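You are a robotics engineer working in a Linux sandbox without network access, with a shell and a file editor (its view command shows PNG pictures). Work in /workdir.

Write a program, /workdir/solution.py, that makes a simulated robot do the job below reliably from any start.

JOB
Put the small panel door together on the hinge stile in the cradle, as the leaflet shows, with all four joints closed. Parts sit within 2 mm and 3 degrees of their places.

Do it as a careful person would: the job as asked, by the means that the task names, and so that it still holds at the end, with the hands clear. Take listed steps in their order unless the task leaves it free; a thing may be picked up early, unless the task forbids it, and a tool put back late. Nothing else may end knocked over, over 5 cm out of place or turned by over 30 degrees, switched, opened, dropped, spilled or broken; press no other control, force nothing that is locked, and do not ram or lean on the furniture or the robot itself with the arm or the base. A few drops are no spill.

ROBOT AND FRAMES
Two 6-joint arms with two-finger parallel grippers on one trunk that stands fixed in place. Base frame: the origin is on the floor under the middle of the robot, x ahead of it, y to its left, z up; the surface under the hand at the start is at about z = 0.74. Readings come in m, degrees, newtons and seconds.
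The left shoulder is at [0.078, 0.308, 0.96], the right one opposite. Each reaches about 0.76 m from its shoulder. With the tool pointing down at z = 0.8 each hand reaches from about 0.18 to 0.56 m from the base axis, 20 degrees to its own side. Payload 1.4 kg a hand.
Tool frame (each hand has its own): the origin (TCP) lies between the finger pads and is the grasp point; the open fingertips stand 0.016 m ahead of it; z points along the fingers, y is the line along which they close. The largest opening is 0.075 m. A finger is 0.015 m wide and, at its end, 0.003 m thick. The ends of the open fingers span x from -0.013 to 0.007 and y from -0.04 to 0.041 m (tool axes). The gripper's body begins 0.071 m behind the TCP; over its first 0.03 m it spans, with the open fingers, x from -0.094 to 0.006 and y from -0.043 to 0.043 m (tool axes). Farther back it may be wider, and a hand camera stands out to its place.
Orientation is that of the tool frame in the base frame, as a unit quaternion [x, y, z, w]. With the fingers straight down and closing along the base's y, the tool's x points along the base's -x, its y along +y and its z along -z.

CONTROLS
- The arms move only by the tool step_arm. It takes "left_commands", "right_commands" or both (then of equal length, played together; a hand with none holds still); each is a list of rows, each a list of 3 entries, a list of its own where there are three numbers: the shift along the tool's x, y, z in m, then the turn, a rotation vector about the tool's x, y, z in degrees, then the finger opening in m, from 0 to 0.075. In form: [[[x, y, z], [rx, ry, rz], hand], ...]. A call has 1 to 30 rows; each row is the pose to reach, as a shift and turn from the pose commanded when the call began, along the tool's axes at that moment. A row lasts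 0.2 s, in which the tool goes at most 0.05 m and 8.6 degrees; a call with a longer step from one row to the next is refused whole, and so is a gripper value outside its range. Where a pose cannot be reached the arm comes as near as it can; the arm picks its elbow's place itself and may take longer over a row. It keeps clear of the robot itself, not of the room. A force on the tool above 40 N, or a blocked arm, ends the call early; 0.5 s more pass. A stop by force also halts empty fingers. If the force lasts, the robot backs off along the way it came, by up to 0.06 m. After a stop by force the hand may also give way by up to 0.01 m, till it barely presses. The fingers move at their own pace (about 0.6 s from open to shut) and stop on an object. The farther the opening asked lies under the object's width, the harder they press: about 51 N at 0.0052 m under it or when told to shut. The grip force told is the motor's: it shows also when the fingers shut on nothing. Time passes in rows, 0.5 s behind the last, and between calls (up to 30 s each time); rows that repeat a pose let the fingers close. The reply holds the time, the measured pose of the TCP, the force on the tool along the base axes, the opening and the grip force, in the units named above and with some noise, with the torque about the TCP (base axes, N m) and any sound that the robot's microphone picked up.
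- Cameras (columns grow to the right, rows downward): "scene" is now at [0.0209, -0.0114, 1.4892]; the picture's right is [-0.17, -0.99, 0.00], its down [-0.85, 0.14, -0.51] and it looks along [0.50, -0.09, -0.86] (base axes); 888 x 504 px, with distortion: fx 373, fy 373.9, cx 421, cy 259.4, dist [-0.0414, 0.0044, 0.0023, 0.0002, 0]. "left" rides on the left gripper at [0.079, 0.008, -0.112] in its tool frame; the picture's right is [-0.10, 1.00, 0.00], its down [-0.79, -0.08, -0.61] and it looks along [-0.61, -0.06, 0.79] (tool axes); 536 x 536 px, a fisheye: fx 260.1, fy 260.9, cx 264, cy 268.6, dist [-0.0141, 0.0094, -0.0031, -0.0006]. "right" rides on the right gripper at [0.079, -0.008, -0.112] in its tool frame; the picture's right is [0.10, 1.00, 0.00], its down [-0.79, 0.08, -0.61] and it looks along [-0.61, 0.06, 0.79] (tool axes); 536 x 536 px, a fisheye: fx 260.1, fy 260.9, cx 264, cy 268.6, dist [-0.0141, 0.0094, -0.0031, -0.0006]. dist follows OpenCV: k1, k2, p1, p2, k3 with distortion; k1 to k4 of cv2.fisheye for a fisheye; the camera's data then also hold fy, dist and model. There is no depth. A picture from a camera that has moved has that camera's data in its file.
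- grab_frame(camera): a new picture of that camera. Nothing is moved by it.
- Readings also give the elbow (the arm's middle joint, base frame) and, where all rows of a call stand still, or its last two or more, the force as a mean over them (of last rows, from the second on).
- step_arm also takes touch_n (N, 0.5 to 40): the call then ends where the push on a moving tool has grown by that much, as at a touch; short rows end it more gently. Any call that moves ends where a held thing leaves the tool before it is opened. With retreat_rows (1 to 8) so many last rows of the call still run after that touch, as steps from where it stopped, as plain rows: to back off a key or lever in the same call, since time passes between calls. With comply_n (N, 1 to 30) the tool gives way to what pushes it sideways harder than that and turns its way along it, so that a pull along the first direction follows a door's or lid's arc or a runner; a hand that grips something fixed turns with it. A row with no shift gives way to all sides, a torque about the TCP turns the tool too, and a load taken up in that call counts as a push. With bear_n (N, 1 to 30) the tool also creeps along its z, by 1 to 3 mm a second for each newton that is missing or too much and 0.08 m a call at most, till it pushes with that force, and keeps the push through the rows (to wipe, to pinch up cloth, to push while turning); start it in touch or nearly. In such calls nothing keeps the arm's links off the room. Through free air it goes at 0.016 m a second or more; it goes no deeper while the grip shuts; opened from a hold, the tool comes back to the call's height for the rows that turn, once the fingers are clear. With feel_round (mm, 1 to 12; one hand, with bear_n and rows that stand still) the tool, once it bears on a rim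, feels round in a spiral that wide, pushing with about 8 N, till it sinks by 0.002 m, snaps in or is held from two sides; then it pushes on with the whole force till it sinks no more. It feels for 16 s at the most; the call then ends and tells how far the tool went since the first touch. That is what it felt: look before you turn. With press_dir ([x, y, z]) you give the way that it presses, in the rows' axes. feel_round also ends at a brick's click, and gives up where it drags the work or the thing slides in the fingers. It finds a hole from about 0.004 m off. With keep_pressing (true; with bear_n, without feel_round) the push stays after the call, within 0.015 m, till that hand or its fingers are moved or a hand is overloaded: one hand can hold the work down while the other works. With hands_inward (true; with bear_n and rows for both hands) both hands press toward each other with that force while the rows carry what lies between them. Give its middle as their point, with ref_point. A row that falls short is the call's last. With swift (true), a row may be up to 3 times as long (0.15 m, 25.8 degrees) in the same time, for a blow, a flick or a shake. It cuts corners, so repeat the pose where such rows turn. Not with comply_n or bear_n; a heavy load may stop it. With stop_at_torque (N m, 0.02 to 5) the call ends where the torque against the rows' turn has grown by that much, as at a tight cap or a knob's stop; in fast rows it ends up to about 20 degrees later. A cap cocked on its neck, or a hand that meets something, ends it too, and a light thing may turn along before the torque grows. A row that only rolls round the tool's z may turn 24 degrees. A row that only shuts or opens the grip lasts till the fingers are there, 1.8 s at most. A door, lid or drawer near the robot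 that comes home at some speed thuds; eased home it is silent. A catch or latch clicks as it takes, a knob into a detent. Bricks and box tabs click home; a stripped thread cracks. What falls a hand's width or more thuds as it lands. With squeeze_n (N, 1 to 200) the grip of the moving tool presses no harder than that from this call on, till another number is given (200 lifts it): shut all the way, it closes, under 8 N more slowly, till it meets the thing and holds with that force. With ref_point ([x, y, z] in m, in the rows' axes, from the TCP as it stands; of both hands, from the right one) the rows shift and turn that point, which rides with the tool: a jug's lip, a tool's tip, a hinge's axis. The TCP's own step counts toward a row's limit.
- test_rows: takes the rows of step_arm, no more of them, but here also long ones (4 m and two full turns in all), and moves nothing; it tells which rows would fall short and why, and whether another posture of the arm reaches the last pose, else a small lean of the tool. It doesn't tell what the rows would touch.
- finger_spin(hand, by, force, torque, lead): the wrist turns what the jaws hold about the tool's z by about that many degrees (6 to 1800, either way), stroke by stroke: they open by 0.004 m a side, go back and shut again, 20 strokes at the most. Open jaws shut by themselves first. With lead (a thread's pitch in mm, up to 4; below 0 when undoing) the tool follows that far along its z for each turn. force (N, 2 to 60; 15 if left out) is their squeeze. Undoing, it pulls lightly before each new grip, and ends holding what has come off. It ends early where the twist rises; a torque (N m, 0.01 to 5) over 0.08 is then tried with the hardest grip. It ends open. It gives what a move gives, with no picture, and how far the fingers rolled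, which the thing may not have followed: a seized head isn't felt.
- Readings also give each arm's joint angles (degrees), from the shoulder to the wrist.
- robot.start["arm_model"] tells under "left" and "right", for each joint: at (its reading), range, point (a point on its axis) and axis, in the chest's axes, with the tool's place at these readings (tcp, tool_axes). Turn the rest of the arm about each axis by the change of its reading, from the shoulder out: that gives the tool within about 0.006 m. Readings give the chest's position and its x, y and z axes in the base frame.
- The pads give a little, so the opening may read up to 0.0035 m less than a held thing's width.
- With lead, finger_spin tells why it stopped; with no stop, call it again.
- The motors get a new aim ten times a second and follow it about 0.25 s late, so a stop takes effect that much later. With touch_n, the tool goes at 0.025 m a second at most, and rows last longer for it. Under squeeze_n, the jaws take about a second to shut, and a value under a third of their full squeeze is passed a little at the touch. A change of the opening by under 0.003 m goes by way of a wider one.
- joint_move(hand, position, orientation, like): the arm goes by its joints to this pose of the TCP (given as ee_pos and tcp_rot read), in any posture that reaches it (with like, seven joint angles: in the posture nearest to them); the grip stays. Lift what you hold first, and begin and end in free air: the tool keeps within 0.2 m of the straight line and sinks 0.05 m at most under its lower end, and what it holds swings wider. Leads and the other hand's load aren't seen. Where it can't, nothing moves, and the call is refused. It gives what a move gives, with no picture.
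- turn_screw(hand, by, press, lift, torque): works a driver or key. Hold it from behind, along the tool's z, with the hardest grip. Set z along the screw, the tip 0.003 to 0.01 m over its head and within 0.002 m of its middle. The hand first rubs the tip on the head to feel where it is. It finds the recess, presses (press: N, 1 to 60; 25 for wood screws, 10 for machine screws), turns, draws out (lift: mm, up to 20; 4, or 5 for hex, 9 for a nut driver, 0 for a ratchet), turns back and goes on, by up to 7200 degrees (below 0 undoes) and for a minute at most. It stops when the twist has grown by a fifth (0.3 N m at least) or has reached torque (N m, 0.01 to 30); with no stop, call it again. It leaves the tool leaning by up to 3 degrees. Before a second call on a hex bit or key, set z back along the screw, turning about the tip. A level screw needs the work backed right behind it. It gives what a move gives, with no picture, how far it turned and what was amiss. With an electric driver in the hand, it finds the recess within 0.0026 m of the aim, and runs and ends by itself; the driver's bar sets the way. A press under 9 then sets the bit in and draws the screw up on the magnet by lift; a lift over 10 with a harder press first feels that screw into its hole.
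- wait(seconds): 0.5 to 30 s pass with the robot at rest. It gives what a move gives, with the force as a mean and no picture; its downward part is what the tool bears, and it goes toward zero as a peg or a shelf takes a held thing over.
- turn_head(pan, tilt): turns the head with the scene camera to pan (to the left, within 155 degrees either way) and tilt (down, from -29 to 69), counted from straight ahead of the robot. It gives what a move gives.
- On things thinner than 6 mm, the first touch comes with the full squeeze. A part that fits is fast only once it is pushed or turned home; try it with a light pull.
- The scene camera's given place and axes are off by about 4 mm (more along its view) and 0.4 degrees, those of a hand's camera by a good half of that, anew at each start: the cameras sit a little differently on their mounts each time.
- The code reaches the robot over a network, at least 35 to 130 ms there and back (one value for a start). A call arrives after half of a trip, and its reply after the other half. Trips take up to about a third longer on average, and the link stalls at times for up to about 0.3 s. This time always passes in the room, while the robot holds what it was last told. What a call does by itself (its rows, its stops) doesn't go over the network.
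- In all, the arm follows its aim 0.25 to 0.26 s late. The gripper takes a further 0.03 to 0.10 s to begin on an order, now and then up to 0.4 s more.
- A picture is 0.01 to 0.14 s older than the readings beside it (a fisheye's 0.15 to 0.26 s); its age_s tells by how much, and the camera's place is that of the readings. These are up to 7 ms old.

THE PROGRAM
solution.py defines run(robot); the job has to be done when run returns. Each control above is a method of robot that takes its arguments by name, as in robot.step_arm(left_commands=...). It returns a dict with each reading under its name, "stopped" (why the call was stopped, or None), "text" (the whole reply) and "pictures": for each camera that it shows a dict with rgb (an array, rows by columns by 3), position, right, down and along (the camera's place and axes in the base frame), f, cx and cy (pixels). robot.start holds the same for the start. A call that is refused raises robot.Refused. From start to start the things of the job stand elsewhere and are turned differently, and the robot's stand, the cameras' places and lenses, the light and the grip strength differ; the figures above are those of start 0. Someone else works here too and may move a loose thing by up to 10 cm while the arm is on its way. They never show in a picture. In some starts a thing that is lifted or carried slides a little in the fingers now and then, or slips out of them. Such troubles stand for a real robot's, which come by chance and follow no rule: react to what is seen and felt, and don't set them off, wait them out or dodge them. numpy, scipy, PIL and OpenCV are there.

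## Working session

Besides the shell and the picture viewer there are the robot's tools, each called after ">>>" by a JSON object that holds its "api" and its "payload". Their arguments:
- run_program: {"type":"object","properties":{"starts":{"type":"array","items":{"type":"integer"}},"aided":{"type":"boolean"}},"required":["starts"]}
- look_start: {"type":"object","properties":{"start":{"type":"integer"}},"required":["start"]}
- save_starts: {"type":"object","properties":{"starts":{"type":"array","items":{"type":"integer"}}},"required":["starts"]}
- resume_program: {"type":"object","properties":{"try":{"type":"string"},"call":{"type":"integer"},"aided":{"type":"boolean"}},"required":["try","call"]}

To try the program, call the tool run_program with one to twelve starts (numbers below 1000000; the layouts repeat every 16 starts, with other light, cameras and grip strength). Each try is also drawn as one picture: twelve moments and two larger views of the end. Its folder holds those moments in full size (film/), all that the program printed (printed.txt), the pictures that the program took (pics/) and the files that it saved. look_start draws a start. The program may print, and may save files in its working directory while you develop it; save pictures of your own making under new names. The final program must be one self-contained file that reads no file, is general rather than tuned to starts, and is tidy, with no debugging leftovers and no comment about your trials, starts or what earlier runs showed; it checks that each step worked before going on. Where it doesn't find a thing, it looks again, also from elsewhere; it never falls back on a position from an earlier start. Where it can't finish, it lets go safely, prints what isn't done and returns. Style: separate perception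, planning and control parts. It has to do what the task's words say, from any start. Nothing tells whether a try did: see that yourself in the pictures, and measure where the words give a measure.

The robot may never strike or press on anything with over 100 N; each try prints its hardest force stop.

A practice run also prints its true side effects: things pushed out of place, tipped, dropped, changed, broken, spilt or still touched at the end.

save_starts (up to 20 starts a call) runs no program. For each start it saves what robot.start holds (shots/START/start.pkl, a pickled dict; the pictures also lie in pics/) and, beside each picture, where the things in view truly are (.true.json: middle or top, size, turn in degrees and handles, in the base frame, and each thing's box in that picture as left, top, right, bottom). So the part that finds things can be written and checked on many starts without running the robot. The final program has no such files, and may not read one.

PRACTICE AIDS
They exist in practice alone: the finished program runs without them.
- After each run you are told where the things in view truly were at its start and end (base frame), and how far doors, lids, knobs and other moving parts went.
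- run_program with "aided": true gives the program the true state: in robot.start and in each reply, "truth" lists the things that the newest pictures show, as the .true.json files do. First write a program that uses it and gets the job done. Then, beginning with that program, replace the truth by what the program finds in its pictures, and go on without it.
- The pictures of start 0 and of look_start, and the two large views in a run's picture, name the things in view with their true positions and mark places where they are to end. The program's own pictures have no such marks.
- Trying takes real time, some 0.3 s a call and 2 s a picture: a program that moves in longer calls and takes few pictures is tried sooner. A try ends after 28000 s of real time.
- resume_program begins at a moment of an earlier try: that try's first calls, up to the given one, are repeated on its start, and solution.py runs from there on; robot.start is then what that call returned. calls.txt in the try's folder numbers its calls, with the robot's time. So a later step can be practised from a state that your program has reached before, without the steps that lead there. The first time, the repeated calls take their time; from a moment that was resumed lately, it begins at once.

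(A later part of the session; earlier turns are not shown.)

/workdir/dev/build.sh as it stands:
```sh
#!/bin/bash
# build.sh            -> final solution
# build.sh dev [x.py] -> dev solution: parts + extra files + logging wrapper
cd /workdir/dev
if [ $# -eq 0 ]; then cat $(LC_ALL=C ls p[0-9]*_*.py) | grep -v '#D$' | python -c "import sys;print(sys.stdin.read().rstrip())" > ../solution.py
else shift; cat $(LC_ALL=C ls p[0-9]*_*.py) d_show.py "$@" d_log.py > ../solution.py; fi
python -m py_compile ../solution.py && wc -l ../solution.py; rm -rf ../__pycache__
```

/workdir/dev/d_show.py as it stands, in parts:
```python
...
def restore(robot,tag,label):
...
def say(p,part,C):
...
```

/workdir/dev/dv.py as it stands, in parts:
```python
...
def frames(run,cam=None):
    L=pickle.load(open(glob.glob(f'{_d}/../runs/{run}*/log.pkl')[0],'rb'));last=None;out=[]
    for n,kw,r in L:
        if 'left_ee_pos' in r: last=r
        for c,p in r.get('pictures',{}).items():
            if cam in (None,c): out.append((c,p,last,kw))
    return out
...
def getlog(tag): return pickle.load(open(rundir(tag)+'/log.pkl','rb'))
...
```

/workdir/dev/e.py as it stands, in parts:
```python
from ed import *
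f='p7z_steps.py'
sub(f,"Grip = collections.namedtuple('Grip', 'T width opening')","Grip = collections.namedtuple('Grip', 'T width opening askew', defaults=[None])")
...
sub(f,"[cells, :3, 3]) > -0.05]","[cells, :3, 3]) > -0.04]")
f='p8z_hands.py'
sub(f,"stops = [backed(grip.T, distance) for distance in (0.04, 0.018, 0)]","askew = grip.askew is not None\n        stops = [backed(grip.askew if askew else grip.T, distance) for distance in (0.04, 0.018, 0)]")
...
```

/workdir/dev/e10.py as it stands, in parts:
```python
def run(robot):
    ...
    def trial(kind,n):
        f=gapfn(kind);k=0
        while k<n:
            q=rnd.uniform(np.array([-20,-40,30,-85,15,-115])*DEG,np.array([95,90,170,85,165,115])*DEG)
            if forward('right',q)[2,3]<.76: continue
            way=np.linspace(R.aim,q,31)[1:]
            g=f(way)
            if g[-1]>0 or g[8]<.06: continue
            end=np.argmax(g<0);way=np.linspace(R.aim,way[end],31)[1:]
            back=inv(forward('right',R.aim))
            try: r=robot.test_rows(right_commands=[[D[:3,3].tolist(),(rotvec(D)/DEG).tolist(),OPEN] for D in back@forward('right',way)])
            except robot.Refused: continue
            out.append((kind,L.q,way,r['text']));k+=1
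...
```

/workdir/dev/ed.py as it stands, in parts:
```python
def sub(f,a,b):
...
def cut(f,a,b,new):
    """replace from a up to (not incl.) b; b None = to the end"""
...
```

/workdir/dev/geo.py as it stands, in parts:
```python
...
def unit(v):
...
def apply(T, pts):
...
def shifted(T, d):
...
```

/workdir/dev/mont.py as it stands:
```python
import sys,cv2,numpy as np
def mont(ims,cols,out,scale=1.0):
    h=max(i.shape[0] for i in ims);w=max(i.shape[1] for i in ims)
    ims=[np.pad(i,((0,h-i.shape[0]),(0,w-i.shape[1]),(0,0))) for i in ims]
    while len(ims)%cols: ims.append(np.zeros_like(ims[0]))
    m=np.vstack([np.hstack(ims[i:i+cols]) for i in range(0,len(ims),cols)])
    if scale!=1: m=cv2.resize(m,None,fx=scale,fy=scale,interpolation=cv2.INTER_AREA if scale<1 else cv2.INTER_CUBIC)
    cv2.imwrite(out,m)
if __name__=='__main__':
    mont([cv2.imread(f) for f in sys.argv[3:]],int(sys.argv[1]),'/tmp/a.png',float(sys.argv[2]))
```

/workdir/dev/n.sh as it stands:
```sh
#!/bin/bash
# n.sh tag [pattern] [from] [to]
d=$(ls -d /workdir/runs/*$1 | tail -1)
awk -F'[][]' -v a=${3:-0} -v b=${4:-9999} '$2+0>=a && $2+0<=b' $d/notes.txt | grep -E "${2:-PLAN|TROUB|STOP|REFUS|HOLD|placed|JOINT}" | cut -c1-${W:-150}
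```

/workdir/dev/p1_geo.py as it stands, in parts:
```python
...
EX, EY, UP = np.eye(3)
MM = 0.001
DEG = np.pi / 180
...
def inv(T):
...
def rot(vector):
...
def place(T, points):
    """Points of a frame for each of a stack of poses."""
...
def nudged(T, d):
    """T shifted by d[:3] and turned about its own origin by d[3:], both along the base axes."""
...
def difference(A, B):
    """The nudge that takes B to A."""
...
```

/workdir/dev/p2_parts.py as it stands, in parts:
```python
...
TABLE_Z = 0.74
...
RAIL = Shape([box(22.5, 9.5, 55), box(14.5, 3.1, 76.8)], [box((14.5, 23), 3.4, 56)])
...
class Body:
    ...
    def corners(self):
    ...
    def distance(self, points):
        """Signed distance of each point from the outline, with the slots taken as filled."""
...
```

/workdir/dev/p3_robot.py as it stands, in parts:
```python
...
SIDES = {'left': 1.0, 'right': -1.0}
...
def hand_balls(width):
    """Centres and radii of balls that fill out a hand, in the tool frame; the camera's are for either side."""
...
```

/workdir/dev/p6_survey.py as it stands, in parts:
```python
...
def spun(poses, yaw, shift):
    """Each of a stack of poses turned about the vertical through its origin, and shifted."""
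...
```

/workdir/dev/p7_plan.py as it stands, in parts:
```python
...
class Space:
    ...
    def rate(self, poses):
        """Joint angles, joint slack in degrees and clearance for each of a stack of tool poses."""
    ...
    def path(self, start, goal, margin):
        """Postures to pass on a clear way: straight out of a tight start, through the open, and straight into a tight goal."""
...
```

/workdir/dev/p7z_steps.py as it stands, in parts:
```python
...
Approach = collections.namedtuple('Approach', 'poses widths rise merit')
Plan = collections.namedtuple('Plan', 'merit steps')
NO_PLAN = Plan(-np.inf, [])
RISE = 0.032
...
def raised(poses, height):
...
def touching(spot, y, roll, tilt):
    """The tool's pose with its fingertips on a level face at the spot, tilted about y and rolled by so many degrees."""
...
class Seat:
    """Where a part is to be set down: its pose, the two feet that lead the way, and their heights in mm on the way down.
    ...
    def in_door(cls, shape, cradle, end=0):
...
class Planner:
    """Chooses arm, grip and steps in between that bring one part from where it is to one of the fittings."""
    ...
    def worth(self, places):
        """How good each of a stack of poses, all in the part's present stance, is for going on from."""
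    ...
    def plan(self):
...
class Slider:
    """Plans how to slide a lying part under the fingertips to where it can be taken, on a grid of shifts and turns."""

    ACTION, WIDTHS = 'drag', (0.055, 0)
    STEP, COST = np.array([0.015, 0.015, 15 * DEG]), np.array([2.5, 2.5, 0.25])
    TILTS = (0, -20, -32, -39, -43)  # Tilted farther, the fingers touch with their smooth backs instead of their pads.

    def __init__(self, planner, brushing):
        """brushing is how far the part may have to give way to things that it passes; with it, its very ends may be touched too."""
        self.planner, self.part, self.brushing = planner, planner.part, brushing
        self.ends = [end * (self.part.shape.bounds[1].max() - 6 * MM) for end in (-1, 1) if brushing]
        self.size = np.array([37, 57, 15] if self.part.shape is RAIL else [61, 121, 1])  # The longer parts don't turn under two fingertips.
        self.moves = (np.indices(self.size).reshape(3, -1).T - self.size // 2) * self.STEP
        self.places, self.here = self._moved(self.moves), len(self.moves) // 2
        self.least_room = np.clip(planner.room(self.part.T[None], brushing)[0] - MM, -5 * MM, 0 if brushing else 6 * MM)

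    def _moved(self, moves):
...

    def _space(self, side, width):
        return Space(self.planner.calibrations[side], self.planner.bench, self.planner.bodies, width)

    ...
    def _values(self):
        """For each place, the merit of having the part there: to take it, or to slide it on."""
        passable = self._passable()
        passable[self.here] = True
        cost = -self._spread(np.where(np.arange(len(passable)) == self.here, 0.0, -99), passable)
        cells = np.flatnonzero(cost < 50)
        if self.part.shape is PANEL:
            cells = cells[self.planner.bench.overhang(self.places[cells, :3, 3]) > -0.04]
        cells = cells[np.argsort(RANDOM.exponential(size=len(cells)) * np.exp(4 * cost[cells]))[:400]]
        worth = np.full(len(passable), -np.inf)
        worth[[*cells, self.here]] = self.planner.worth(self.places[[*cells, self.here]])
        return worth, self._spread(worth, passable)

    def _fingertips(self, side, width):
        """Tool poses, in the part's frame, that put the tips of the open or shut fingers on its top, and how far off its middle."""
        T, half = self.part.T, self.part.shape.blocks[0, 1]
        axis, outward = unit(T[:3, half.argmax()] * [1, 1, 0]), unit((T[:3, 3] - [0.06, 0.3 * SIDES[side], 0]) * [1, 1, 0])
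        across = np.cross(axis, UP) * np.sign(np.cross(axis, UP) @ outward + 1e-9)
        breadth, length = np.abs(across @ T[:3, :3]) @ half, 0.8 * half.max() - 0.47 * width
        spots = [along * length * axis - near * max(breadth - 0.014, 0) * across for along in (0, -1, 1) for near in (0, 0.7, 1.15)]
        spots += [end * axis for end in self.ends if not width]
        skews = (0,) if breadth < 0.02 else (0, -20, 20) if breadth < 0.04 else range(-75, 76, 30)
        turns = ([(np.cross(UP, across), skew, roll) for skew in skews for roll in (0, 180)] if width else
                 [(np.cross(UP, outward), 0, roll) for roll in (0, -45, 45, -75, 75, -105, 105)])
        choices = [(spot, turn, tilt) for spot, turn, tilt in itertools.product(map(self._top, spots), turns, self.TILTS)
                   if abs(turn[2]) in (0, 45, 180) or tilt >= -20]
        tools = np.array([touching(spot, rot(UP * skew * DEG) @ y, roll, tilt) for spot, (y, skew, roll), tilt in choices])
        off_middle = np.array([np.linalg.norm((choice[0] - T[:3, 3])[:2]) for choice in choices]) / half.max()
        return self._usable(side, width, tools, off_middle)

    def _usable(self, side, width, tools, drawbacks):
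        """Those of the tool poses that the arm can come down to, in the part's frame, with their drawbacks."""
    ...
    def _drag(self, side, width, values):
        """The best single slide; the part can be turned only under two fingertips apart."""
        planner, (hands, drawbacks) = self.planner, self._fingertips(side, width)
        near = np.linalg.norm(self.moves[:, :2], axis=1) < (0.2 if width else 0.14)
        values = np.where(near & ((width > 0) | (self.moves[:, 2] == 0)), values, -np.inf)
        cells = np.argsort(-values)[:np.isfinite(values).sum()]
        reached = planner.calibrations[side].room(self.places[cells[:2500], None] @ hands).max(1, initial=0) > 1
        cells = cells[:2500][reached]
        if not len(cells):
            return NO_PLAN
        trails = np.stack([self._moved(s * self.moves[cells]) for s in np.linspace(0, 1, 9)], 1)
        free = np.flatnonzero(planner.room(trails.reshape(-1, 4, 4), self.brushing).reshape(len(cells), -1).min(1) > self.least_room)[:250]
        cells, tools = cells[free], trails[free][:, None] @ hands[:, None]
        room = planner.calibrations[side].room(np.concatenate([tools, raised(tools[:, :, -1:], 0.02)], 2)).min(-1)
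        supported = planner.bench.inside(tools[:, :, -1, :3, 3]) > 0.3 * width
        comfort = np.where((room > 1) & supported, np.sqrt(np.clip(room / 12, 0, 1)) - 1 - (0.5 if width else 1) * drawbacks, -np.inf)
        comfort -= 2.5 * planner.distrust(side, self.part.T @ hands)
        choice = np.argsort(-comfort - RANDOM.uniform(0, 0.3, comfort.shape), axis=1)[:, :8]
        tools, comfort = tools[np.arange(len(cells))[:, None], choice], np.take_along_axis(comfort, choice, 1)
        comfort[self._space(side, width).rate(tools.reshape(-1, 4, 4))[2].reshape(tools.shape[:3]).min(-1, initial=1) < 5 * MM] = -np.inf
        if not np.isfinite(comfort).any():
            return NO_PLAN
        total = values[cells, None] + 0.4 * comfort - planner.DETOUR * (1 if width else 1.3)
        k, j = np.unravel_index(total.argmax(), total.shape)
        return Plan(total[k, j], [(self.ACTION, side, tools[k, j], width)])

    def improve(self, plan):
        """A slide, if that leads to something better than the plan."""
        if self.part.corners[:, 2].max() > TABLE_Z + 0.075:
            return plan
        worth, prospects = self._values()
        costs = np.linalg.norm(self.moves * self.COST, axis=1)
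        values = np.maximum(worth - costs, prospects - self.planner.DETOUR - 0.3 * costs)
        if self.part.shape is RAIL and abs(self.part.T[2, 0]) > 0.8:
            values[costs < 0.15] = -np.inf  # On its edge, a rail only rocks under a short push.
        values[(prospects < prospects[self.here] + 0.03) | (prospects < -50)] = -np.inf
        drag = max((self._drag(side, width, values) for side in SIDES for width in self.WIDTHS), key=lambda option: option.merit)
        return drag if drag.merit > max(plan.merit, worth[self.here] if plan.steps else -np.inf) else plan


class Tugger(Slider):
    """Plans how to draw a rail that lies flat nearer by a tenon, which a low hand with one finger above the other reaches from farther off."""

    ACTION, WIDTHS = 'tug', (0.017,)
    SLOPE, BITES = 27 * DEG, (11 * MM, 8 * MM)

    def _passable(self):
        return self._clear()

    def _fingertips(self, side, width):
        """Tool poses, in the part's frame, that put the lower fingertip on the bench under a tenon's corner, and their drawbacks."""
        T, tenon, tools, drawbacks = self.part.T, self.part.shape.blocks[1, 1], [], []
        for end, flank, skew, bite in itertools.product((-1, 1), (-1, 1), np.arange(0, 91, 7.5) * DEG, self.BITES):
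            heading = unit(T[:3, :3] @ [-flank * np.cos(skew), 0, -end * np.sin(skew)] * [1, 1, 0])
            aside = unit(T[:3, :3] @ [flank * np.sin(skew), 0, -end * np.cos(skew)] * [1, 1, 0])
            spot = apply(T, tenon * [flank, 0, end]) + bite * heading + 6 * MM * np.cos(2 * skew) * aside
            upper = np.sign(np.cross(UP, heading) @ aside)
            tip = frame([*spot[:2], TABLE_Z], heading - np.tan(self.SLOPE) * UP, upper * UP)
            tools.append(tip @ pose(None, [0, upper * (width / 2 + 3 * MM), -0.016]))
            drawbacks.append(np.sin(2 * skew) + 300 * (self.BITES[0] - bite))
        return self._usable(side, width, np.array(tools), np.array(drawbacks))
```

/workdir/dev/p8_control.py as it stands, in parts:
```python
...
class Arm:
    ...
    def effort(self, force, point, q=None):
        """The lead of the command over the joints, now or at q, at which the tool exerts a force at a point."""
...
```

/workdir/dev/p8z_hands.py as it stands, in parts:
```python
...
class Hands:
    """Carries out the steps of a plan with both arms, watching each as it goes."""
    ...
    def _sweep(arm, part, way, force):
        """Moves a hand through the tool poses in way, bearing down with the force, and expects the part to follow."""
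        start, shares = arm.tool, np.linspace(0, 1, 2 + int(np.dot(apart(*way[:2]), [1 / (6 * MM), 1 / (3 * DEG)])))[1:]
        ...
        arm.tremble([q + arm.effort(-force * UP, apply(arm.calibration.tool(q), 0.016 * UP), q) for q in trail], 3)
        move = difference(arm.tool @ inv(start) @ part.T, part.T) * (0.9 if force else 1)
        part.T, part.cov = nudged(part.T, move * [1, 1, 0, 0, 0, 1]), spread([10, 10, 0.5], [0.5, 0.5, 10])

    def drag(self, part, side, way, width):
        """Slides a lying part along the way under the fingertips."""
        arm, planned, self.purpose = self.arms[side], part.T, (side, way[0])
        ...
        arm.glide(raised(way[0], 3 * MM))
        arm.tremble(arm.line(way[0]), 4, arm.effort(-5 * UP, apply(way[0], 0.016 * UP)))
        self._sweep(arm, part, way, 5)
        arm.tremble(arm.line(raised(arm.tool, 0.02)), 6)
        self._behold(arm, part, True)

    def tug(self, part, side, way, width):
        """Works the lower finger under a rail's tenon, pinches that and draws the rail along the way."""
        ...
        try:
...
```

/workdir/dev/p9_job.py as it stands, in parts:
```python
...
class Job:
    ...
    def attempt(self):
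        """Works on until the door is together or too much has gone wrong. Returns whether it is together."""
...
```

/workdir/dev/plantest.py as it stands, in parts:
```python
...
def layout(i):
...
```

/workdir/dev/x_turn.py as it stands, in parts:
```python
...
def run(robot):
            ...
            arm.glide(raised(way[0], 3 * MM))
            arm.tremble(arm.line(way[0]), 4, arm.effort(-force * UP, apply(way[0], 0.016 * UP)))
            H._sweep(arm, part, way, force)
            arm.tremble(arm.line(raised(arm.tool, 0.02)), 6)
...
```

```bash
cd /workdir/dev; cat ed.py; cat plantest.py; python - <<'E'
from ed import *
f='p7z_steps.py'
sub(f,"""Plan = collections.namedtuple('Plan', 'merit steps')
""","""Touch = collections.namedtuple('Touch', 'action width tools drawbacks obeyed')
Plan = collections.namedtuple('Plan', 'merit steps')
""")
sub(f,'''    """Plans how to slide a lying part under the fingertips to where it can be taken, on a grid of shifts and turns."""

    ACTION, WIDTHS = 'drag', (0.055, 0)
''','''    """Plans how to slide a lying part with the fingertips to where it can be taken, on a grid of shifts and turns."""

''')
sub(f,'''    def _fingertips(self, side, width):
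        """Tool poses, in the part's frame, that put the tips of the open or shut fingers on its top, and how far off its middle."""
        T, half = self.part.T, self.part.shape.blocks[0, 1]
        axis, outward = unit(T[:3, half.argmax()] * [1, 1, 0]), unit((T[:3, 3] - [0.06, 0.3 * SIDES[side], 0]) * [1, 1, 0])
''','''    def _touches(self, outward):
        """The ways to touch the part from that direction, each with the moves in which the part obeys the hand."""
        touches = [self._on_top(outward, width) for width in (0.055, 0)]
        if self.part.shape is RAIL and self.part.corners[:8, 2].min() < TABLE_Z + 3 * MM and abs(self.part.T[2, 2]) < 0.1:
            touches += [self._at_flank(outward, end, way) for end, way in itertools.product((-1, 1), repeat=2)]
        return touches

    def _on_top(self, outward, width):
        """The open or shut fingertips bear on the part's top. It turns only under two of them apart, and only while it slides."""
        T, half = self.part.T, self.part.shape.blocks[0, 1]
        axis = unit(T[:3, half.argmax()] * [1, 1, 0])
''')
cut(f,'''        return self._usable(side, width, tools, off_middle)
''','''        cells = np.argsort(-values)[:np.isfinite(values).sum()]
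''','''        return Touch('drag', width, tools, (0.5 if width else 1) * off_middle + (0 if width else 0.6),
                     (self.shifts < (0.2 if width else 0.14)) & (np.abs(self.moves[:, 2]) <= self.CURVATURE * (width > 0) * self.shifts))

    def _at_flank(self, outward, end, way):
        """The shut fingertips push one end of a rail sideways, so that it swings that way about its other end."""
        T, pivot, (centres, radii), tools = self.part.T, -end * self.PIVOT * UP, hand_balls(0), []
        push, spot = way * end * unit(np.cross(UP, T[:3, 2])), [*apply(T, end * 0.04 * UP)[:2], TABLE_Z + 8 * MM]
        for skew, roll, tilt in itertools.product((0, -20, -40), (0, -45, 45), self.TILTS):
            tool = touching(spot, rot(UP * way * skew * DEG) @ np.cross(UP, outward), roll, tilt)
            starts = np.array([shifted(tool, -distance * push) for distance in np.arange(0.015, 0.09, 2 * MM)])
            tools += list(starts[(self.part.distance(place(starts, centres)) - radii).min(1) > 5 * MM][:1])
        drift = np.linalg.norm(place(self.places, pivot[None])[:, 0] - apply(T, pivot), axis=1)
        return Touch('push', 0, np.array(tools), np.zeros(len(tools)), (drift < 0.011) & (way * self.moves[:, 2] > 0))

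    def _slide(self, side, touch, values):
        """The best single slide with this touch."""
        planner, width = self.planner, touch.width
        _, room, gap = self._space(side, width).rate(np.concatenate([touch.tools, raised(touch.tools, 0.02)]))
        usable = ((room > 1) & (gap > 5 * MM)).reshape(2, -1).all(0)
        hands, drawbacks, values = inv(self.part.T) @ touch.tools[usable], touch.drawbacks[usable], np.where(touch.obeyed, values, -np.inf)
''')
E
sed -n '/def _slide/,/^class Tugger/p' p7z_steps.py | head -14
```

```text
def sub(f,a,b):
    s=open(f).read();assert s.count(a)==1,(f,a[:60],s.count(a));open(f,'w').write(s.replace(a,b))
def cut(f,a,b,new):
    """replace from a up to (not incl.) b; b None = to the end"""
    s=open(f).read();assert s.count(a)==1,(f,a,s.count(a));i=s.index(a);j=len(s) if b is None else s.index(b,i+1);open(f,'w').write(s[:i]+new+s[j:])
from dv import *
LAY=pickle.load(open('layouts.pkl','rb'))
def layout(i):
    b,B=LAY[i];bench=Bench.__new__(Bench);c=b[:,:2];e=np.roll(c,-1,0)-c;bench.inward=directions(e[:,::-1]*[-1,1]);bench.levels=(c*bench.inward).sum(1);bench.front=np.argmin(e[:,1]);B={n:Body(n,globals()[s],T) for n,s,T in B};C=B['cradle'].T
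    if i==1: B['rail 2'].T=spun(stance(RAIL,0,64)[None],np.array([-16*DEG]),[.542,.217,0])[0]
    if i==8: B['rail 1'].T=spun(stance(RAIL,0,90,19)[None],np.array([-43*DEG]),[.567,.169,0])[0]
    if i==10: B['rail 2'].T=spun(stance(RAIL,90,90)[None],np.array([B['rail 2'].T[1,2]*0+np.arctan2(B['rail 2'].T[0,2],-B['rail 2'].T[1,2])]),[*B['rail 2'].T[:2,3],0])[0]
    return bench,B,C
cal={s:Calibration(s) for s in SIDES}
if __name__=='__main__':
  for i in map(int,sys.argv[2:]) if sys.argv[2:] else range(16):
    bench,B,C=layout(i);t=time.time()
    def P(n,F): return Planner(cal,bench,[b for b in B.values() if b is not B[n]],B[n],F).plan()
    F=[Seat.in_door(RAIL,C,e) for e in (-1,1)]
    if 'r' in sys.argv[1]:
      for n in ('rail 1','rail 2'):
        print(i,n,B[n].T[:2,3],' || '.join(say(P(n,[f]),B[n],C) for f in F),round(time.time()-t))
    B['rail 1'].T,B['rail 2'].T=F[0].home,F[1].home
    if 'p' in sys.argv[1]:
      for n,sh in (('panel',PANEL),('stile',STILE)):
        f=Seat.in_door(sh,C);print(i,n,say(P(n,[f]),B[n],C),round(time.time()-t));B[n].T=f.home
    def _slide(self, side, touch, values):
        """The best single slide with this touch."""
        planner, width = self.planner, touch.width
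        _, room, gap = self._space(side, width).rate(np.concatenate([touch.tools, raised(touch.tools, 0.02)]))
        usable = ((room > 1) & (gap > 5 * MM)).reshape(2, -1).all(0)
        hands, drawbacks, values = inv(self.part.T) @ touch.tools[usable], touch.drawbacks[usable], np.where(touch.obeyed, values, -np.inf)
        cells = np.argsort(-values)[:np.isfinite(values).sum()]
        reached = planner.calibrations[side].room(self.places[cells[:2500], None] @ hands).max(1, initial=0) > 1
        cells = cells[:2500][reached]
        if not len(cells):
            return NO_PLAN
        trails = np.stack([self._moved(s * self.moves[cells]) for s in np.linspace(0, 1, 9)], 1)
        free = np.flatnonzero(planner.room(trails.reshape(-1, 4, 4), self.brushing).reshape(len(cells), -1).min(1) > self.least_room)[:250]
        cells, tools = cells[free], trails[free][:, None] @ hands[:, None]
```

```bash
cd /workdir/dev; python - <<'E'
from ed import *
f='p7z_steps.py'
sub(f,"- 1 - (0.5 if width else 1) * drawbacks, -np.inf)","- 1 - drawbacks, -np.inf)")
sub(f,"0.4 * comfort - planner.DETOUR * (1 if width else 1.3)","0.4 * comfort - planner.DETOUR")
sub(f,"[(self.ACTION, side, tools[k, j], width)]","[(touch.action, side, tools[k, j], width)]")
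sub(f,"""        drag = max((self._drag(side, width, values) for side in SIDES for width in self.WIDTHS), key=lambda option: option.merit)
        return drag if drag.merit >""","""        outward = {side: unit((self.part.T[:3, 3] - [0.06, 0.3 * s, 0]) * [1, 1, 0]) for side, s in SIDES.items()}
        slide = max((self._slide(side, touch, values) for side in SIDES for touch in self._touches(outward[side])), key=lambda option: option.merit)
        return slide if slide.merit >""")
sub(f,"""instead of their pads.
""","""instead of their pads.
    CURVATURE, PIVOT = 6, 0.06  # How tightly a dragged part turns, in rad/m, and how far from its middle a pushed rail swings.
""")
sub(f,"""        self.places, self.here = self._moved(self.moves), len(self.moves) // 2
""","""        self.places, self.shifts, self.here = self._moved(self.moves), np.linalg.norm(self.moves[:, :2], axis=1), len(self.moves) // 2
""")
sub(f,"""    ACTION, WIDTHS = 'tug', (0.017,)
    SLOPE, BITES = 27 * DEG,""","""    WIDTH, SLOPE, BITES = 0.017, 27 * DEG,""")
sub(f,'''    def _fingertips(self, side, width):
        """Tool poses, in the part's frame, that put the lower fingertip on the bench under a tenon's corner, and their drawbacks."""
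''','''    def _touches(self, outward):
        """The lower fingertip goes on the bench under a tenon's corner."""
''')
sub(f,"upper * (width / 2 + 3 * MM)","upper * (self.WIDTH / 2 + 3 * MM)")
sub(f,"drawbacks.append(np.sin(2 * skew) + 300 * (self.BITES[0] - bite))","drawbacks.append(0.5 * np.sin(2 * skew) + 150 * (self.BITES[0] - bite))")
sub(f,"return self._usable(side, width, np.array(tools), np.array(drawbacks))","return [Touch('tug', self.WIDTH, np.array(tools), np.array(drawbacks), self.shifts < 0.2)]")
sub(f,"* np.exp(4 * cost[cells]))[:400]]","* np.exp(4 * cost[cells]))[:2000 if self.part.shape is RAIL else 400]]")
f='p8z_hands.py'
sub(f,'''    def drag(self, part, side, way, width):
        """Slides a lying part along the way under the fingertips."""''','''    def drag(self, part, side, way, width, force=5):
        """Slides a lying part along the way with the fingertips, which bear down with the force."""''')
sub(f,"arm.effort(-5 * UP, apply(way[0], 0.016 * UP)))\n        self._sweep(arm, part, way, 5)","arm.effort(-force * UP, apply(way[0], 0.016 * UP)))\n        self._sweep(arm, part, way, force)")
sub(f,'''    def tug(self''','''    def push(self, part, side, way, width):
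        """Turns a lying part with the fingertips against its side."""
        self.drag(part, side, way, width, force=0)

    def tug(self''')
E
cat > farsim.py <<'E'
"""offline: random far rails, with a drag that turns only partly"""
from slidetest import *
from multiprocessing import Pool
def outcome(T,s,rng):
    m=difference(s[2][-1]@inv(s[2][0])@T,T)
    if s[0]=='drag':
        d=np.hypot(*m[:2]);m[5]=np.sign(m[5])*min(.5*abs(m[5]),rng.uniform(2,5)*d)
    m*=rng.uniform(.8,1.);m[:2]+=rng.normal(0,.005,2);m[5]+=rng.normal(0,2*DEG)
    return m*[1,1,0,0,0,1]
def one(seed):
    rng=np.random.default_rng(seed);i=[0,4,7,9,15,4,10,14][seed%8]
    bench,B,C=layout(i);F=[Seat.in_door(RAIL,C,e) for e in (-1,1)]
    n=max(('rail 1','rail 2'),key=lambda n:B[n].T[0,3]);others=[b for b in B.values() if b is not B[n]];T0=B[n].T
    P=Planner(cal,bench,others,B[n],[])
    for k in range(200):
        a=rng.uniform(0,7);T=spun(T0[None],rng.normal(0,.1,1),rng.uniform(.05,.095)*np.array([np.cos(a),np.sin(a),0]))[0] if seed>=8 else T0
        if P.room(T[None])[0]>.004: break
    B[n].T=T;out=[f'{seed} L{i} {T[:2,3]}'];ok=False
    for k in range(14):
        P=Planner(cal,bench,others,B[n],F);p=P.plan()
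        if not p.steps: out.append('NONE');break
        s=p.steps[-1]
        if s[0] in ('drag','tug','push'):
            out.append(' '.join(say(p,B[n],C).split()).split(' tilt')[0].replace('. ',' ').replace('by ',''))
            m=outcome(B[n].T,s,rng);tr=np.array([nudged(B[n].T,m*f) for f in np.linspace(0,1,15)]);r=P.room(tr)
            B[n].T=tr[np.cumprod(r>min(r[0],0)-1e-4).sum()-1]
        else: ok=True;out.append(f'{p.merit:.1f} take');break
    return ok,k,out
if __name__=='__main__':
    t=time.time();R=Pool(int(os.environ.get('J',4))).map(one,range(*map(int,sys.argv[1:3])),1)
    for ok,k,out in R:
        if not ok or k>int(os.environ.get('K',5)): print('OK ' if ok else 'BAD',' | '.join(out)[:520])
    print('ok',sum(r[0] for r in R),'of',len(R),'steps',[r[1] for r in R],'pushes',sum(' push' in o for r in R for o in r[2]),round(time.time()-t),'s')
E
nproc; OMP_NUM_THREADS=1 OPENBLAS_NUM_THREADS=1 K=0 timeout 550 python farsim.py 0 16
```

```text
2
OK  0 L0 [0.66 0.08] | -1.7 drag l [-60 60 -15.] | -1.6 push l [-15 15 -15.] | -0.8 take
OK  1 L4 [ 0.67 -0.06] | -3.1 drag r [ -15 -195 15.] | -3.5 drag r [ -0 45 -15.] | -3.1 drag r [ -15 -105 0.] | -2.8 drag r [ 0 -15 0.] | -2.7 push r [-30 -15 30.] | -1.8 take
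OK  2 L7 [0.67 0.23] | -1.6 drag l [-75 90 30.] | -1.4 drag l [-15 45 15.] | -1.4 drag l [-15 45 15.] | -1.5 drag l [-15 60 15.] | -1.4 drag l [-15 45 15.] | -1.4 drag l [-15 45 15.] | -1.4 drag l [-15 45 15.] | -1.4 drag l [-15 45 15.] | -1.5 drag l [ 0 90 -15.] | -1.4 drag l [-15 45 15.] | -1.4 drag l [-15 45 15.] | -1.4 take
OK  3 L9 [0.74 0.36] | -1.9 drag l [-135 30 15.] | -0.9 take
OK  4 L15 [0.63 0.49] | -1.5 drag l [-75 45 0.] | -0.5 take
OK  5 L4 [ 0.67 -0.06] | -3.1 drag r [ -15 -195 15.] | -3.8 drag r [-15 -45 -0.] | -2.7 push r [-30 -30 45.] | -2.7 push r [-15 -30 30.] | -2.0 take
BAD 6 L10 [0.6  0.14] | NONE
OK  8 L0 [0.61 0.13] | -1.6 push l [-15 0 -15.] | -0.9 take
OK  9 L4 [ 0.62 -0.06] | -2.9 drag r [ 30 -150 -30.] | -3.0 drag r [ -0 -75 15.] | -2.7 drag r [-15 75 -15.] | -3.5 push r [ 15 -15 -15.] | -2.8 drag r [-30 0 -0.] | -1.4 take
OK  10 L7 [0.75 0.26] | -2.8 drag l [-105 90 0.] | -1.5 drag l [-60 15 0.] | -0.5 take
OK  11 L9 [0.79 0.42] | -1.9 tug l [-180 30 15.] | -1.3 take
OK  12 L15 [0.61 0.54] | -1.5 drag l [-75 -15 0.] | -0.5 take
OK  13 L4 [0.65 0.03] | -3.2 drag l [15 -0 -0.] | -3.1 push l [ 15 15 -15.] | -2.7 drag l [ 0 195 15.] | -1.8 drag l [-75 150 15.] | -1.0 take
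OK  14 L10 [0.68 0.11] | -1.2 drag l [-90 30 15.] | -1.1 drag l [-45 30 15.] | -0.1 take
ok 15 of 16 steps [2, 5, 11, 1, 1, 4, 0, 0, 1, 5, 2, 1, 1, 4, 2, 0] pushes 7 77 s
```

```bash
cd /workdir/dev; python - <<'E'
from ed import *
f='p7z_steps.py'
sub(f,"'action width tools drawbacks obeyed')","'action width tools drawbacks obeyed lead', defaults=[1])")
sub(f,"<= self.CURVATURE * (width > 0) * self.shifts))","<= self.CURVATURE * (width > 0) * self.shifts), lead=2)")
sub(f,"It turns only under two of them apart, and only while it slides.","It turns only while it slides under two of them, and half as far as they do.")
sub(f,"CURVATURE, PIVOT = 6,","CURVATURE, PIVOT = 4,")
sub(f,"""        trails = np.stack([self._moved(s * self.moves[cells]) for s in np.linspace(0, 1, 9)], 1)
        free = np.flatnonzero(planner.room(trails.reshape(-1, 4, 4), self.brushing).reshape(len(cells), -1).min(1) > self.least_room)[:250]
        cells, tools = cells[free], trails[free][:, None] @ hands[:, None]
""","""        room = planner.room(self._trails(self.moves[cells]).reshape(-1, 4, 4), self.brushing).reshape(len(cells), -1).min(1)
        cells = cells[room > self.least_room][:250]
        tools = self._trails(self.moves[cells] * [1, 1, touch.lead])[:, None] @ hands[:, None]
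""")
sub(f,"""    def _space(self, side, width):""","""    def _trails(self, moves):
        return np.stack([self._moved(share * moves) for share in np.linspace(0, 1, 9)], 1)

    def _space(self, side, width):""")
f='p8z_hands.py'
sub(f,"""        move = difference(arm.tool @ inv(start) @ part.T, part.T) * (0.9 if force else 1)
        part.T, part.cov = nudged(part.T, move * [1, 1, 0, 0, 0, 1]), spread""","""        move = difference(arm.tool @ inv(start) @ part.T, part.T) * ([0.9, 0.9, 0, 0, 0, 0.5] if force else [1, 1, 0, 0, 0, 1])
        part.T, part.cov = nudged(part.T, move), spread""")
E
cat > s10.py <<'E'
from slidetest import *
i=int(sys.argv[1]);bench,B,C=layout(i);F=[Seat.in_door(RAIL,C,e) for e in (-1,1)]
for b in B.values(): print(b.name,b.T[:3,3],np.arctan2(b.T[1,0],b.T[0,0])/DEG,b.T[:3,2])
n=max(('rail 1','rail 2'),key=lambda n:B[n].T[0,3]);others=[b for b in B.values() if b is not B[n]]
P=Planner(cal,bench,others,B[n],F)
for br in (0,.008):
    S=Slider(P,br);w,pr=S._values();print('here',pr[S.here],S.least_room,(pr>-50).sum(),np.isfinite(w).sum())
    c=S.here
    G=pr.reshape(S.size);ix=np.array(np.unravel_index(c,S.size));path=[]
    for k in range(25):
        nb=G[tuple(slice(max(a-1,0),a+2) for a in ix)];d=np.array(np.unravel_index(nb.argmax(),nb.shape))-1
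        if not d.any(): break
        ix=ix+d;path.append(tuple(int(x) for x in (ix-S.size//2)*15))
    print(path,G[tuple(ix)])
    print(say(S.improve(NO_PLAN),B[n],C))
E
python s10.py 10
```

```text
cradle [ 0.5  -0.01  0.8 ] -90.54220804220697 [0. 0. 1.]
leaflet [ 0.74 -0.04  0.78] -94.66099957180715 [ 0.52 -0.04  0.85]
panel rest [ 0.5  -0.31  0.75] -22.574850081102447 [ 0.   -0.01  1.  ]
panel [ 0.52 -0.28  0.81] -22.574850081102447 [ 0.   -0.01  1.  ]
stile [ 0.49 -0.35  0.78] -22.574850081102447 [ 0.   -0.01  1.  ]
rail rest [0.54 0.3  0.75] 92.73781834319429 [ 0. -0.  1.]
rail 1 [ 0.38 -0.05  0.75] -128.235730162904 [ 0.79 -0.62 -0.  ]
rail 2 [0.6  0.14 0.76] 40.82641133303688 [-0.07 -1.    0.  ]
here -0.15153392061700335 0.006 9336 1168
[(-15, 15, 15)] -0.0749146606802862
-inf 
here -0.22621110016696783 0.0 11941 1159
[(0, 0, 15)] -0.1607612532171805
-inf 
```

```bash
cd /workdir/dev; python - <<'E'
from ed import *
f='p7z_steps.py'
cut(f,"        values = np.maximum(worth - costs, prospects","        outward = {side","""        nearer = prospects > max(prospects[self.here] + 0.03, -50)
        values = np.maximum(worth - costs, np.where(nearer, prospects - self.planner.DETOUR - 0.3 * costs, -np.inf))
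        values[self.here] = -np.inf
""")
cut(f,"        return Touch('drag'","    def _at_flank","""        least = 0.06 if breadth < 0.02 else 0  # On its edge, a part only rocks under a short push.
        obeyed = (self.shifts > least) & (self.shifts < (0.2 if width else 0.14)) & (np.abs(self.moves[:, 2]) <= self.CURVATURE * (width > 0) * self.shifts)
        return Touch('drag', width, tools, 0.5 * off_middle if width else 0.6 + off_middle, obeyed, lead=2)

""")
cut(f,"        worth = np.full(len(passable), -np.inf)","        return worth, self._spread","""        worth = np.full(len(passable), -np.inf)
        worth[[*cells, self.here]] = self.planner.worth(self.places[[*cells, self.here]])
        cells = cells[np.isfinite(worth[cells])]
        for share in (0.65, 1.15):  # A place is worth less if a slide has to hit it exactly.
            worth[cells] -= 0.4 * np.clip(worth[cells] - self.planner.worth(self._moved(share * self.moves[cells])), 0, self.planner.DETOUR)
""")
E
python s10.py 10 | tail -6;  OMP_NUM_THREADS=1 OPENBLAS_NUM_THREADS=1 J=2 K=3 timeout 550 python farsim.py 0 48
```

```text
here -0.22700466987337498 0.006 9336 1168
[(-15, 15, 15), (-30, 15, 15)] -0.14010278560900755
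-1.1 push l by [-15.   0.  15.] tilt 39 w0
here -0.22700466987337498 0.0 11941 1116
[(-15, 15, 15)] -0.14276582808557148
-1.1 push l by [-15.   0.  15.] tilt 43 w0
OK  5 L4 [ 0.67 -0.06] | -3.7 drag r [-15 75 30.] | -3.3 push l [ 15 15 -15.] | -3.0 drag l [ 15 195 0.] | -2.1 drag l [-90 165 30.] | -0.7 take
OK  37 L4 [ 0.68 -0.11] | -3.6 drag r [ -45 -120 -0.] | -4.0 push r [15 0 15.] | -3.9 push r [-15 -15 15.] | -4.0 push r [15 15 15.] | -2.6 drag r [-30 -60 -30.] | -1.2 take
OK  41 L4 [ 0.64 -0.14] | -4.1 push r [-15 0 -15.] | -3.7 drag r [ 15 -120 0.] | -3.9 drag r [ 15 -30 0.] | -3.9 push r [-15 0 15.] | -3.7 drag r [ 15 -15 -0.] | -2.9 push r [-30 -15 30.] | -1.9 take
OK  45 L4 [ 0.67 -0.15] | -3.8 drag r [ -15 -120 0.] | -3.2 drag r [-15 -15 -0.] | -2.2 push r [-15 -15 15.] | -4.0 drag r [45 60 30.] | -3.2 drag r [-30 -60 -30.] | -3.7 push r [-15 -15 15.] | -1.1 take
ok 48 of 48 steps [2, 1, 1, 1, 1, 4, 1, 0, 1, 2, 2, 1, 1, 3, 1, 0, 1, 3, 1, 1, 1, 2, 0, 0, 1, 2, 1, 1, 1, 3, 1, 0, 1, 3, 1, 1, 1, 5, 1, 0, 0, 6, 2, 1, 1, 6, 1, 0] pushes 13 162 s
```

```bash
cd /workdir/dev; ./build.sh dev
```

```text
2812 ../solution.py
```

>>> {"api": "resume_program", "payload": {"try": "044_start292", "call": 276, "aided": true}}

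```text
start 292: the program ran to its end; ended at 1743 s after 417 calls; force stops 0; side effects: none; picture: runs/046_start292/film.png
truly, at the start (base frame, m): door rail middle [0.68, -0.057, 0.749], turned -164.0 degrees; door rail middle [0.556, 0.144, 0.749], turned -101.0 degrees; plywood panel middle [0.516, -0.326, 0.81], turned -14.0 degrees; plain stile middle [0.496, -0.403, 0.78], turned -14.0 degrees; rail rest middle [0.54, 0.23, 0.755], turned -90.0 degrees; panel rest middle [0.506, -0.364, 0.755], turned -14.0 degrees
truly, at the end (base frame, m): door rail middle [0.55, 0.057, 0.852], turned -90.0 degrees; door rail middle [0.55, -0.177, 0.852], turned 90.0 degrees; plywood panel middle [0.55, -0.061, 0.851], turned -90.0 degrees; plain stile middle [0.55, -0.06, 0.929], turned 90.0 degrees; panel rest middle [0.443, -0.445, 0.755], turned -64.0 degrees
The door is together and its joints are closed.
calls 417 cpu 79
```

```bash
cd /workdir/dev; W=170 ./n.sh 046_start292 'PLAN|TROUBLE'; python trk.py 046_start292 'door rail' | head -12
```

```text
[45] PLAN rail 2 -2.6 take l w45/56 at[ 0 12  5] tilt37; lay [0.5 0.5]
[78] PLAN rail 1 -2.0 drag r by [-75. -45. -30.] tilt 32 w0.055
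[99] PLAN rail 1 -0.6 take r w45/73 at[  0 -13   3] tilt22; fit r x-0.1 z[ 0  9 -4] short 0
[183] PLAN rail 2 -0.4 take l w45/73 at[ 0 11 16] tilt0; fit l x0.1 z[ 0 10  0] short 0
[245] PLAN panel -1.7 take l w6/34 at[-86   0  55] tilt82; fit l x-0.0 z[10  0 -1] short 40
[344] PLAN stile -0.9 take r w19/47 at[-29   0  18] tilt60; fit r x-0.0 z[-9  0 -5] short 0
0 start [0.652, -0.269, 0.749] 179.0 90
0 start [0.556, 0.144, 0.749] -101.0 90
60 step_arm [0.552, 0.145, 0.775] -101.0 89
62 step_arm [0.532, 0.447, 0.806] 12.0 89
63 step_arm [0.53, 0.451, 0.802] 13.0 90
65 step_arm [0.531, 0.45, 0.75] 12.0 90
88 step_arm [0.588, -0.299, 0.749] 167.0 90
89 step_arm [0.581, -0.303, 0.749] 163.0 90
115 step_arm [0.58, -0.303, 0.779] 163.0 90
117 step_arm [0.542, 0.084, 0.993] -89.0 170
118 step_arm [0.547, 0.065, 0.92] -89.0 179
119 step_arm [0.546, 0.059, 0.908] -90.0 179
```

```bash
cd /workdir/dev; python - <<'E'
from dv import *
for tag in ('046_start292','045_start292'):
  L=getlog(tag);last=None
  for i,(n,k,r) in enumerate(L):
    T=r.get('truth',[]);T=T if isinstance(T,list) else T['things']
    t=[(t['centre'],t['yaw']) for t in T if t['name']=='panel rest']
    if t and (last is None or np.linalg.norm(np.subtract(t[0][0],last[0]))>.002): last=t[0];print(i,n,list(k),len(k.get('right_commands',[])),t,r.get('right_ee_pos'),r.get('left_ee_pos'))
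E
W=170 ./n.sh 046_start292 '.' 0 46 | head -50
```

```text
0 start [] 0 [([0.506, -0.364, 0.755], -14.0)] [0.6312, -0.2775, 0.7857] [0.1728, 0.4609, 0.9775]
4 step_arm ['right_commands'] 18 [([0.444, -0.445, 0.755], -64.0)] [0.172, -0.4592, 0.9776] [0.1727, 0.4596, 0.9776]
0 start [] 0 [([0.506, -0.364, 0.755], -14.0)] [0.6311, -0.2774, 0.7861] [0.1729, 0.4609, 0.9776]
9 step_arm ['right_commands'] 20 [([0.506, -0.386, 0.755], -16.0)] [0.6456, -0.2745, 0.7737] [0.1726, 0.4607, 0.9775]
51 step_arm ['right_commands'] 20 [([0.505, -0.389, 0.755], -17.0)] [0.6454, -0.2801, 0.7737] [0.1719, 0.4605, 0.9776]
[6] stock 
[6] discover cradle ([0.78, 0.71, 316.0, 1.57], array([552.7, -64. , 797.4]), array([-0. , -0.1, 10. ]))
[6] discover leaflet ([0.71, 0.51, 187.0, 1.3], array([803.4, -56.4, 785.2]), array([-0. , -5. ,  8.7]))
[6] discover panel rest ([0.42, 0.51, 181.0, 1.01], array([ 445.7, -454.3,  755.3]), array([ 0.1, -0. , 10. ]))
[6] discover rail rest ([1.0, 0.78, 86.0, 1.86], array([541.9, 231.3, 755.2]), array([ 0. , -0.1, 10. ]))
[6] discover rail 1 ([0.96, 0.7, 39.0, 1.74], array([ 656.6, -275.5,  749.5]), array([ 0., 10.,  0.]))
[6] discover rail 2 ([0.94, 0.48, 45.0, 1.5], array([558.5, 144.6, 749.5]), array([ 0., 10.,  0.]))
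[10] look ['r'] ['[-5.1 -1.7  6.5 -2.8 -3.1  0.4]'] ce:0.62/308 rt:0.76/40 r1:0.72/80 r2:0.50/51
[13] look ['r'] ['[-0.5  0.6 -3.6 -0.4  0.2 -0.1]'] ce:0.59/355 rt:0.80/40 r1:0.68/59 r2:0.57/44
[16] look ['r'] ['[-0.8  5.   1.4  0.1  0.1  0.2]'] ce:0.67/283 pt:0.53/40 pl:0.43/67 rt:0.75/89 r1:0.62/42 r2:0.43/57
[20] look ['l'] ['[ 1.5 -0.6  3.   1.5  1.   0.2]'] ce:0.69/358 pt:0.72/17 rt:0.76/103 r1:0.59/37 r2:0.50/56
[23] look ['l'] ['[ 0.5  0.5 -0.7 -0.2  0.  -0.1]'] ce:0.62/314 pt:0.65/31 pl:0.41/41 se:0.62/26 rt:0.60/132 r1:0.55/38 r2:0.54/113
[26] look ['l'] ['[-1.2 -1.  -1.5  0.5  0.1 -0.2]'] ce:0.64/281 pt:0.64/56 pl:0.51/74 se:0.77/2 rt:0.77/70 r1:0.58/44 r2:0.53/55
[30] look ['r'] ['[-3.2  2.6 -2.9  0.2  0.3 -0.6]'] ce:0.45/207 r1:0.69/198
[30]   confirms rail 1 0.69 198 1.0
[30] groove rail 1 3.7 true 1.0
[34] look ['l'] ['[ 1.4 -0.5 -0.1 -0.4 -0.1  0.1]'] ce:0.47/223 pt:0.64/33 pl:0.42/45 se:0.54/10 rt:0.72/163 r2:0.37/194
[38] look ['r'] ['[ 4.8 -3.2 -1.  -0.2  0.2  0.2]'] ce:0.61/333 rt:0.82/53 r2:0.51/51
[38] discover rail 2 ([0.68, 0.43, 254.0, 1.19], array([558.5, 140.9, 749.7]), array([-0.1, 10. ,  0. ]))
[42] look ['l'] ['[ 0.2 -4.5 -0.3  0.1  0.1  0.1]'] ce:0.67/209 rt:0.76/142 r2:0.40/182
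[42]   confirms rail 2 0.4 182 1.0
[45] look ['l'] ['[-0.1 -0.8 -0.1 -0.2 -0.2  0. ]'] ce:0.50/214 rt:0.69/185 r1:0.41/39 r2:0.55/121
[45]   confirms rail 2 0.55 121 1.0
[45] groove rail 2 0.3 true 1.0
[45] PLAN rail 2 -2.6 take l w45/56 at[ 0 12  5] tilt37; lay [0.5 0.5]
```

View /workdir/runs/046_start292/film.png

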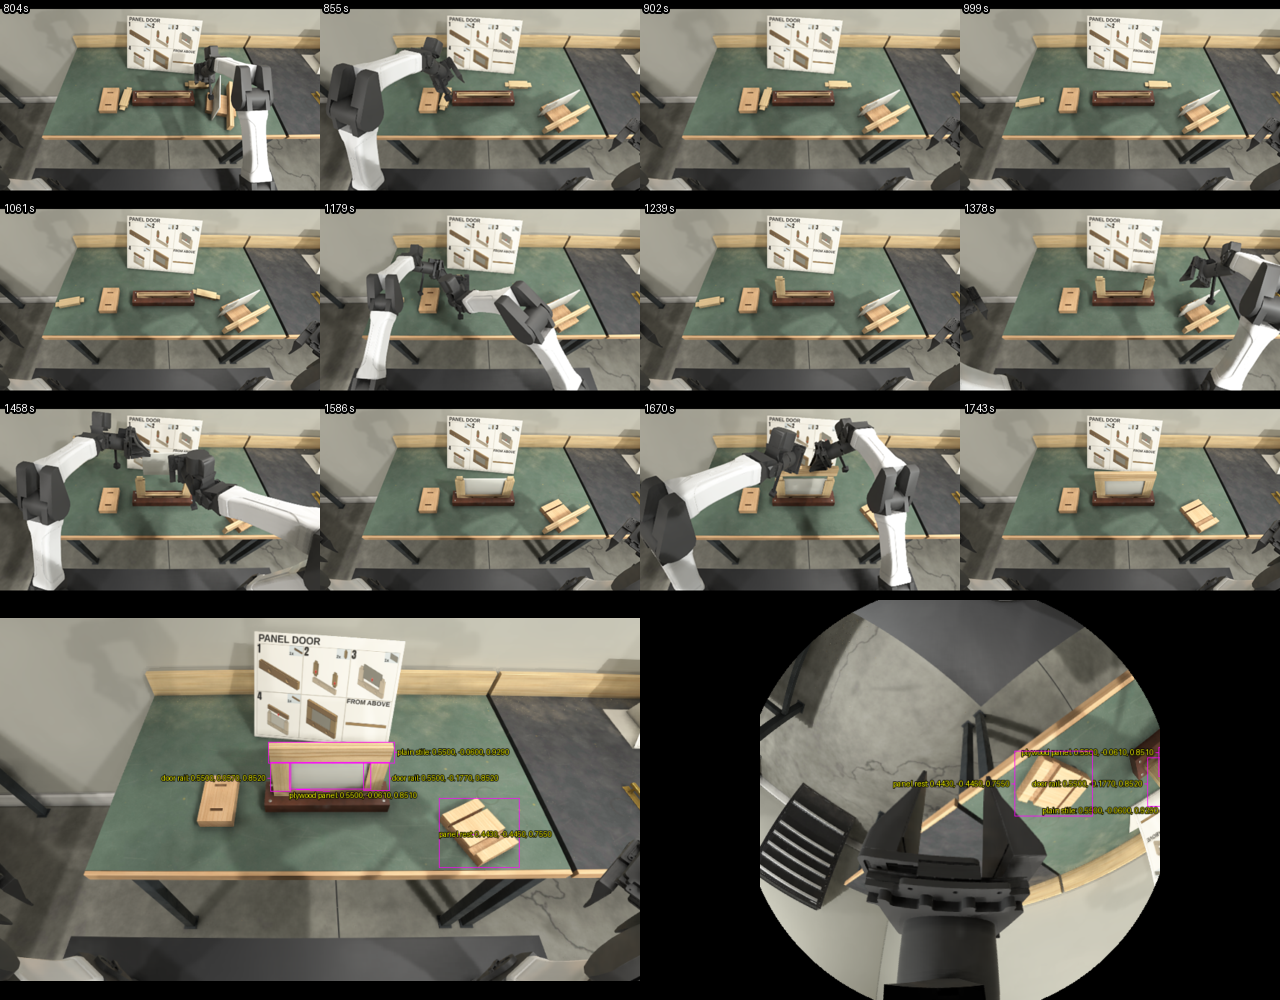

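```bash
cd /workdir/dev; cat > x_go.py <<'E'

def run(robot):
    J=restore(robot,'044_start292','done276')
    def stop(*a): raise SystemError('test stub: stopped at the take')
    Hands.take=lambda self,part,*a: stop() if part.name=='rail 1' else _take(self,part,*a)
    J.attempt()
_take=Hands.take
E
./build.sh dev x_go.py
```

```text
2819 ../solution.py
```

>>> {"api": "resume_program", "payload": {"try": "044_start292", "call": 276, "aided": true}}

```text
start 292: the program ran to its end; ended at 1450 s after 213 calls; force stops 0; side effects: none; picture: runs/047_start292/film.png
truly, at the start (base frame, m): door rail middle [0.68, -0.057, 0.749], turned -164.0 degrees; door rail middle [0.556, 0.144, 0.749], turned -101.0 degrees; plywood panel middle [0.516, -0.326, 0.81], turned -14.0 degrees; plain stile middle [0.496, -0.403, 0.78], turned -14.0 degrees; rail rest middle [0.54, 0.23, 0.755], turned -90.0 degrees; panel rest middle [0.506, -0.364, 0.755], turned -14.0 degrees
truly, at the end (base frame, m): door rail middle [0.547, 0.378, 0.749], turned -164.0 degrees; door rail middle [0.55, 0.057, 0.852], turned -90.0 degrees; plywood panel middle [0.515, -0.326, 0.81], turned -15.0 degrees; plain stile middle [0.496, -0.403, 0.78], turned -14.0 degrees; panel rest middle [0.506, -0.364, 0.755], turned -14.0 degrees
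CRASH SystemError('test stub: stopped at the take') [('attempt', 2653), ('advance', 2635), ('follow', 2218), ('<lambda>', 2792), ('stop', 2791)]
calls 213 cpu 107
```

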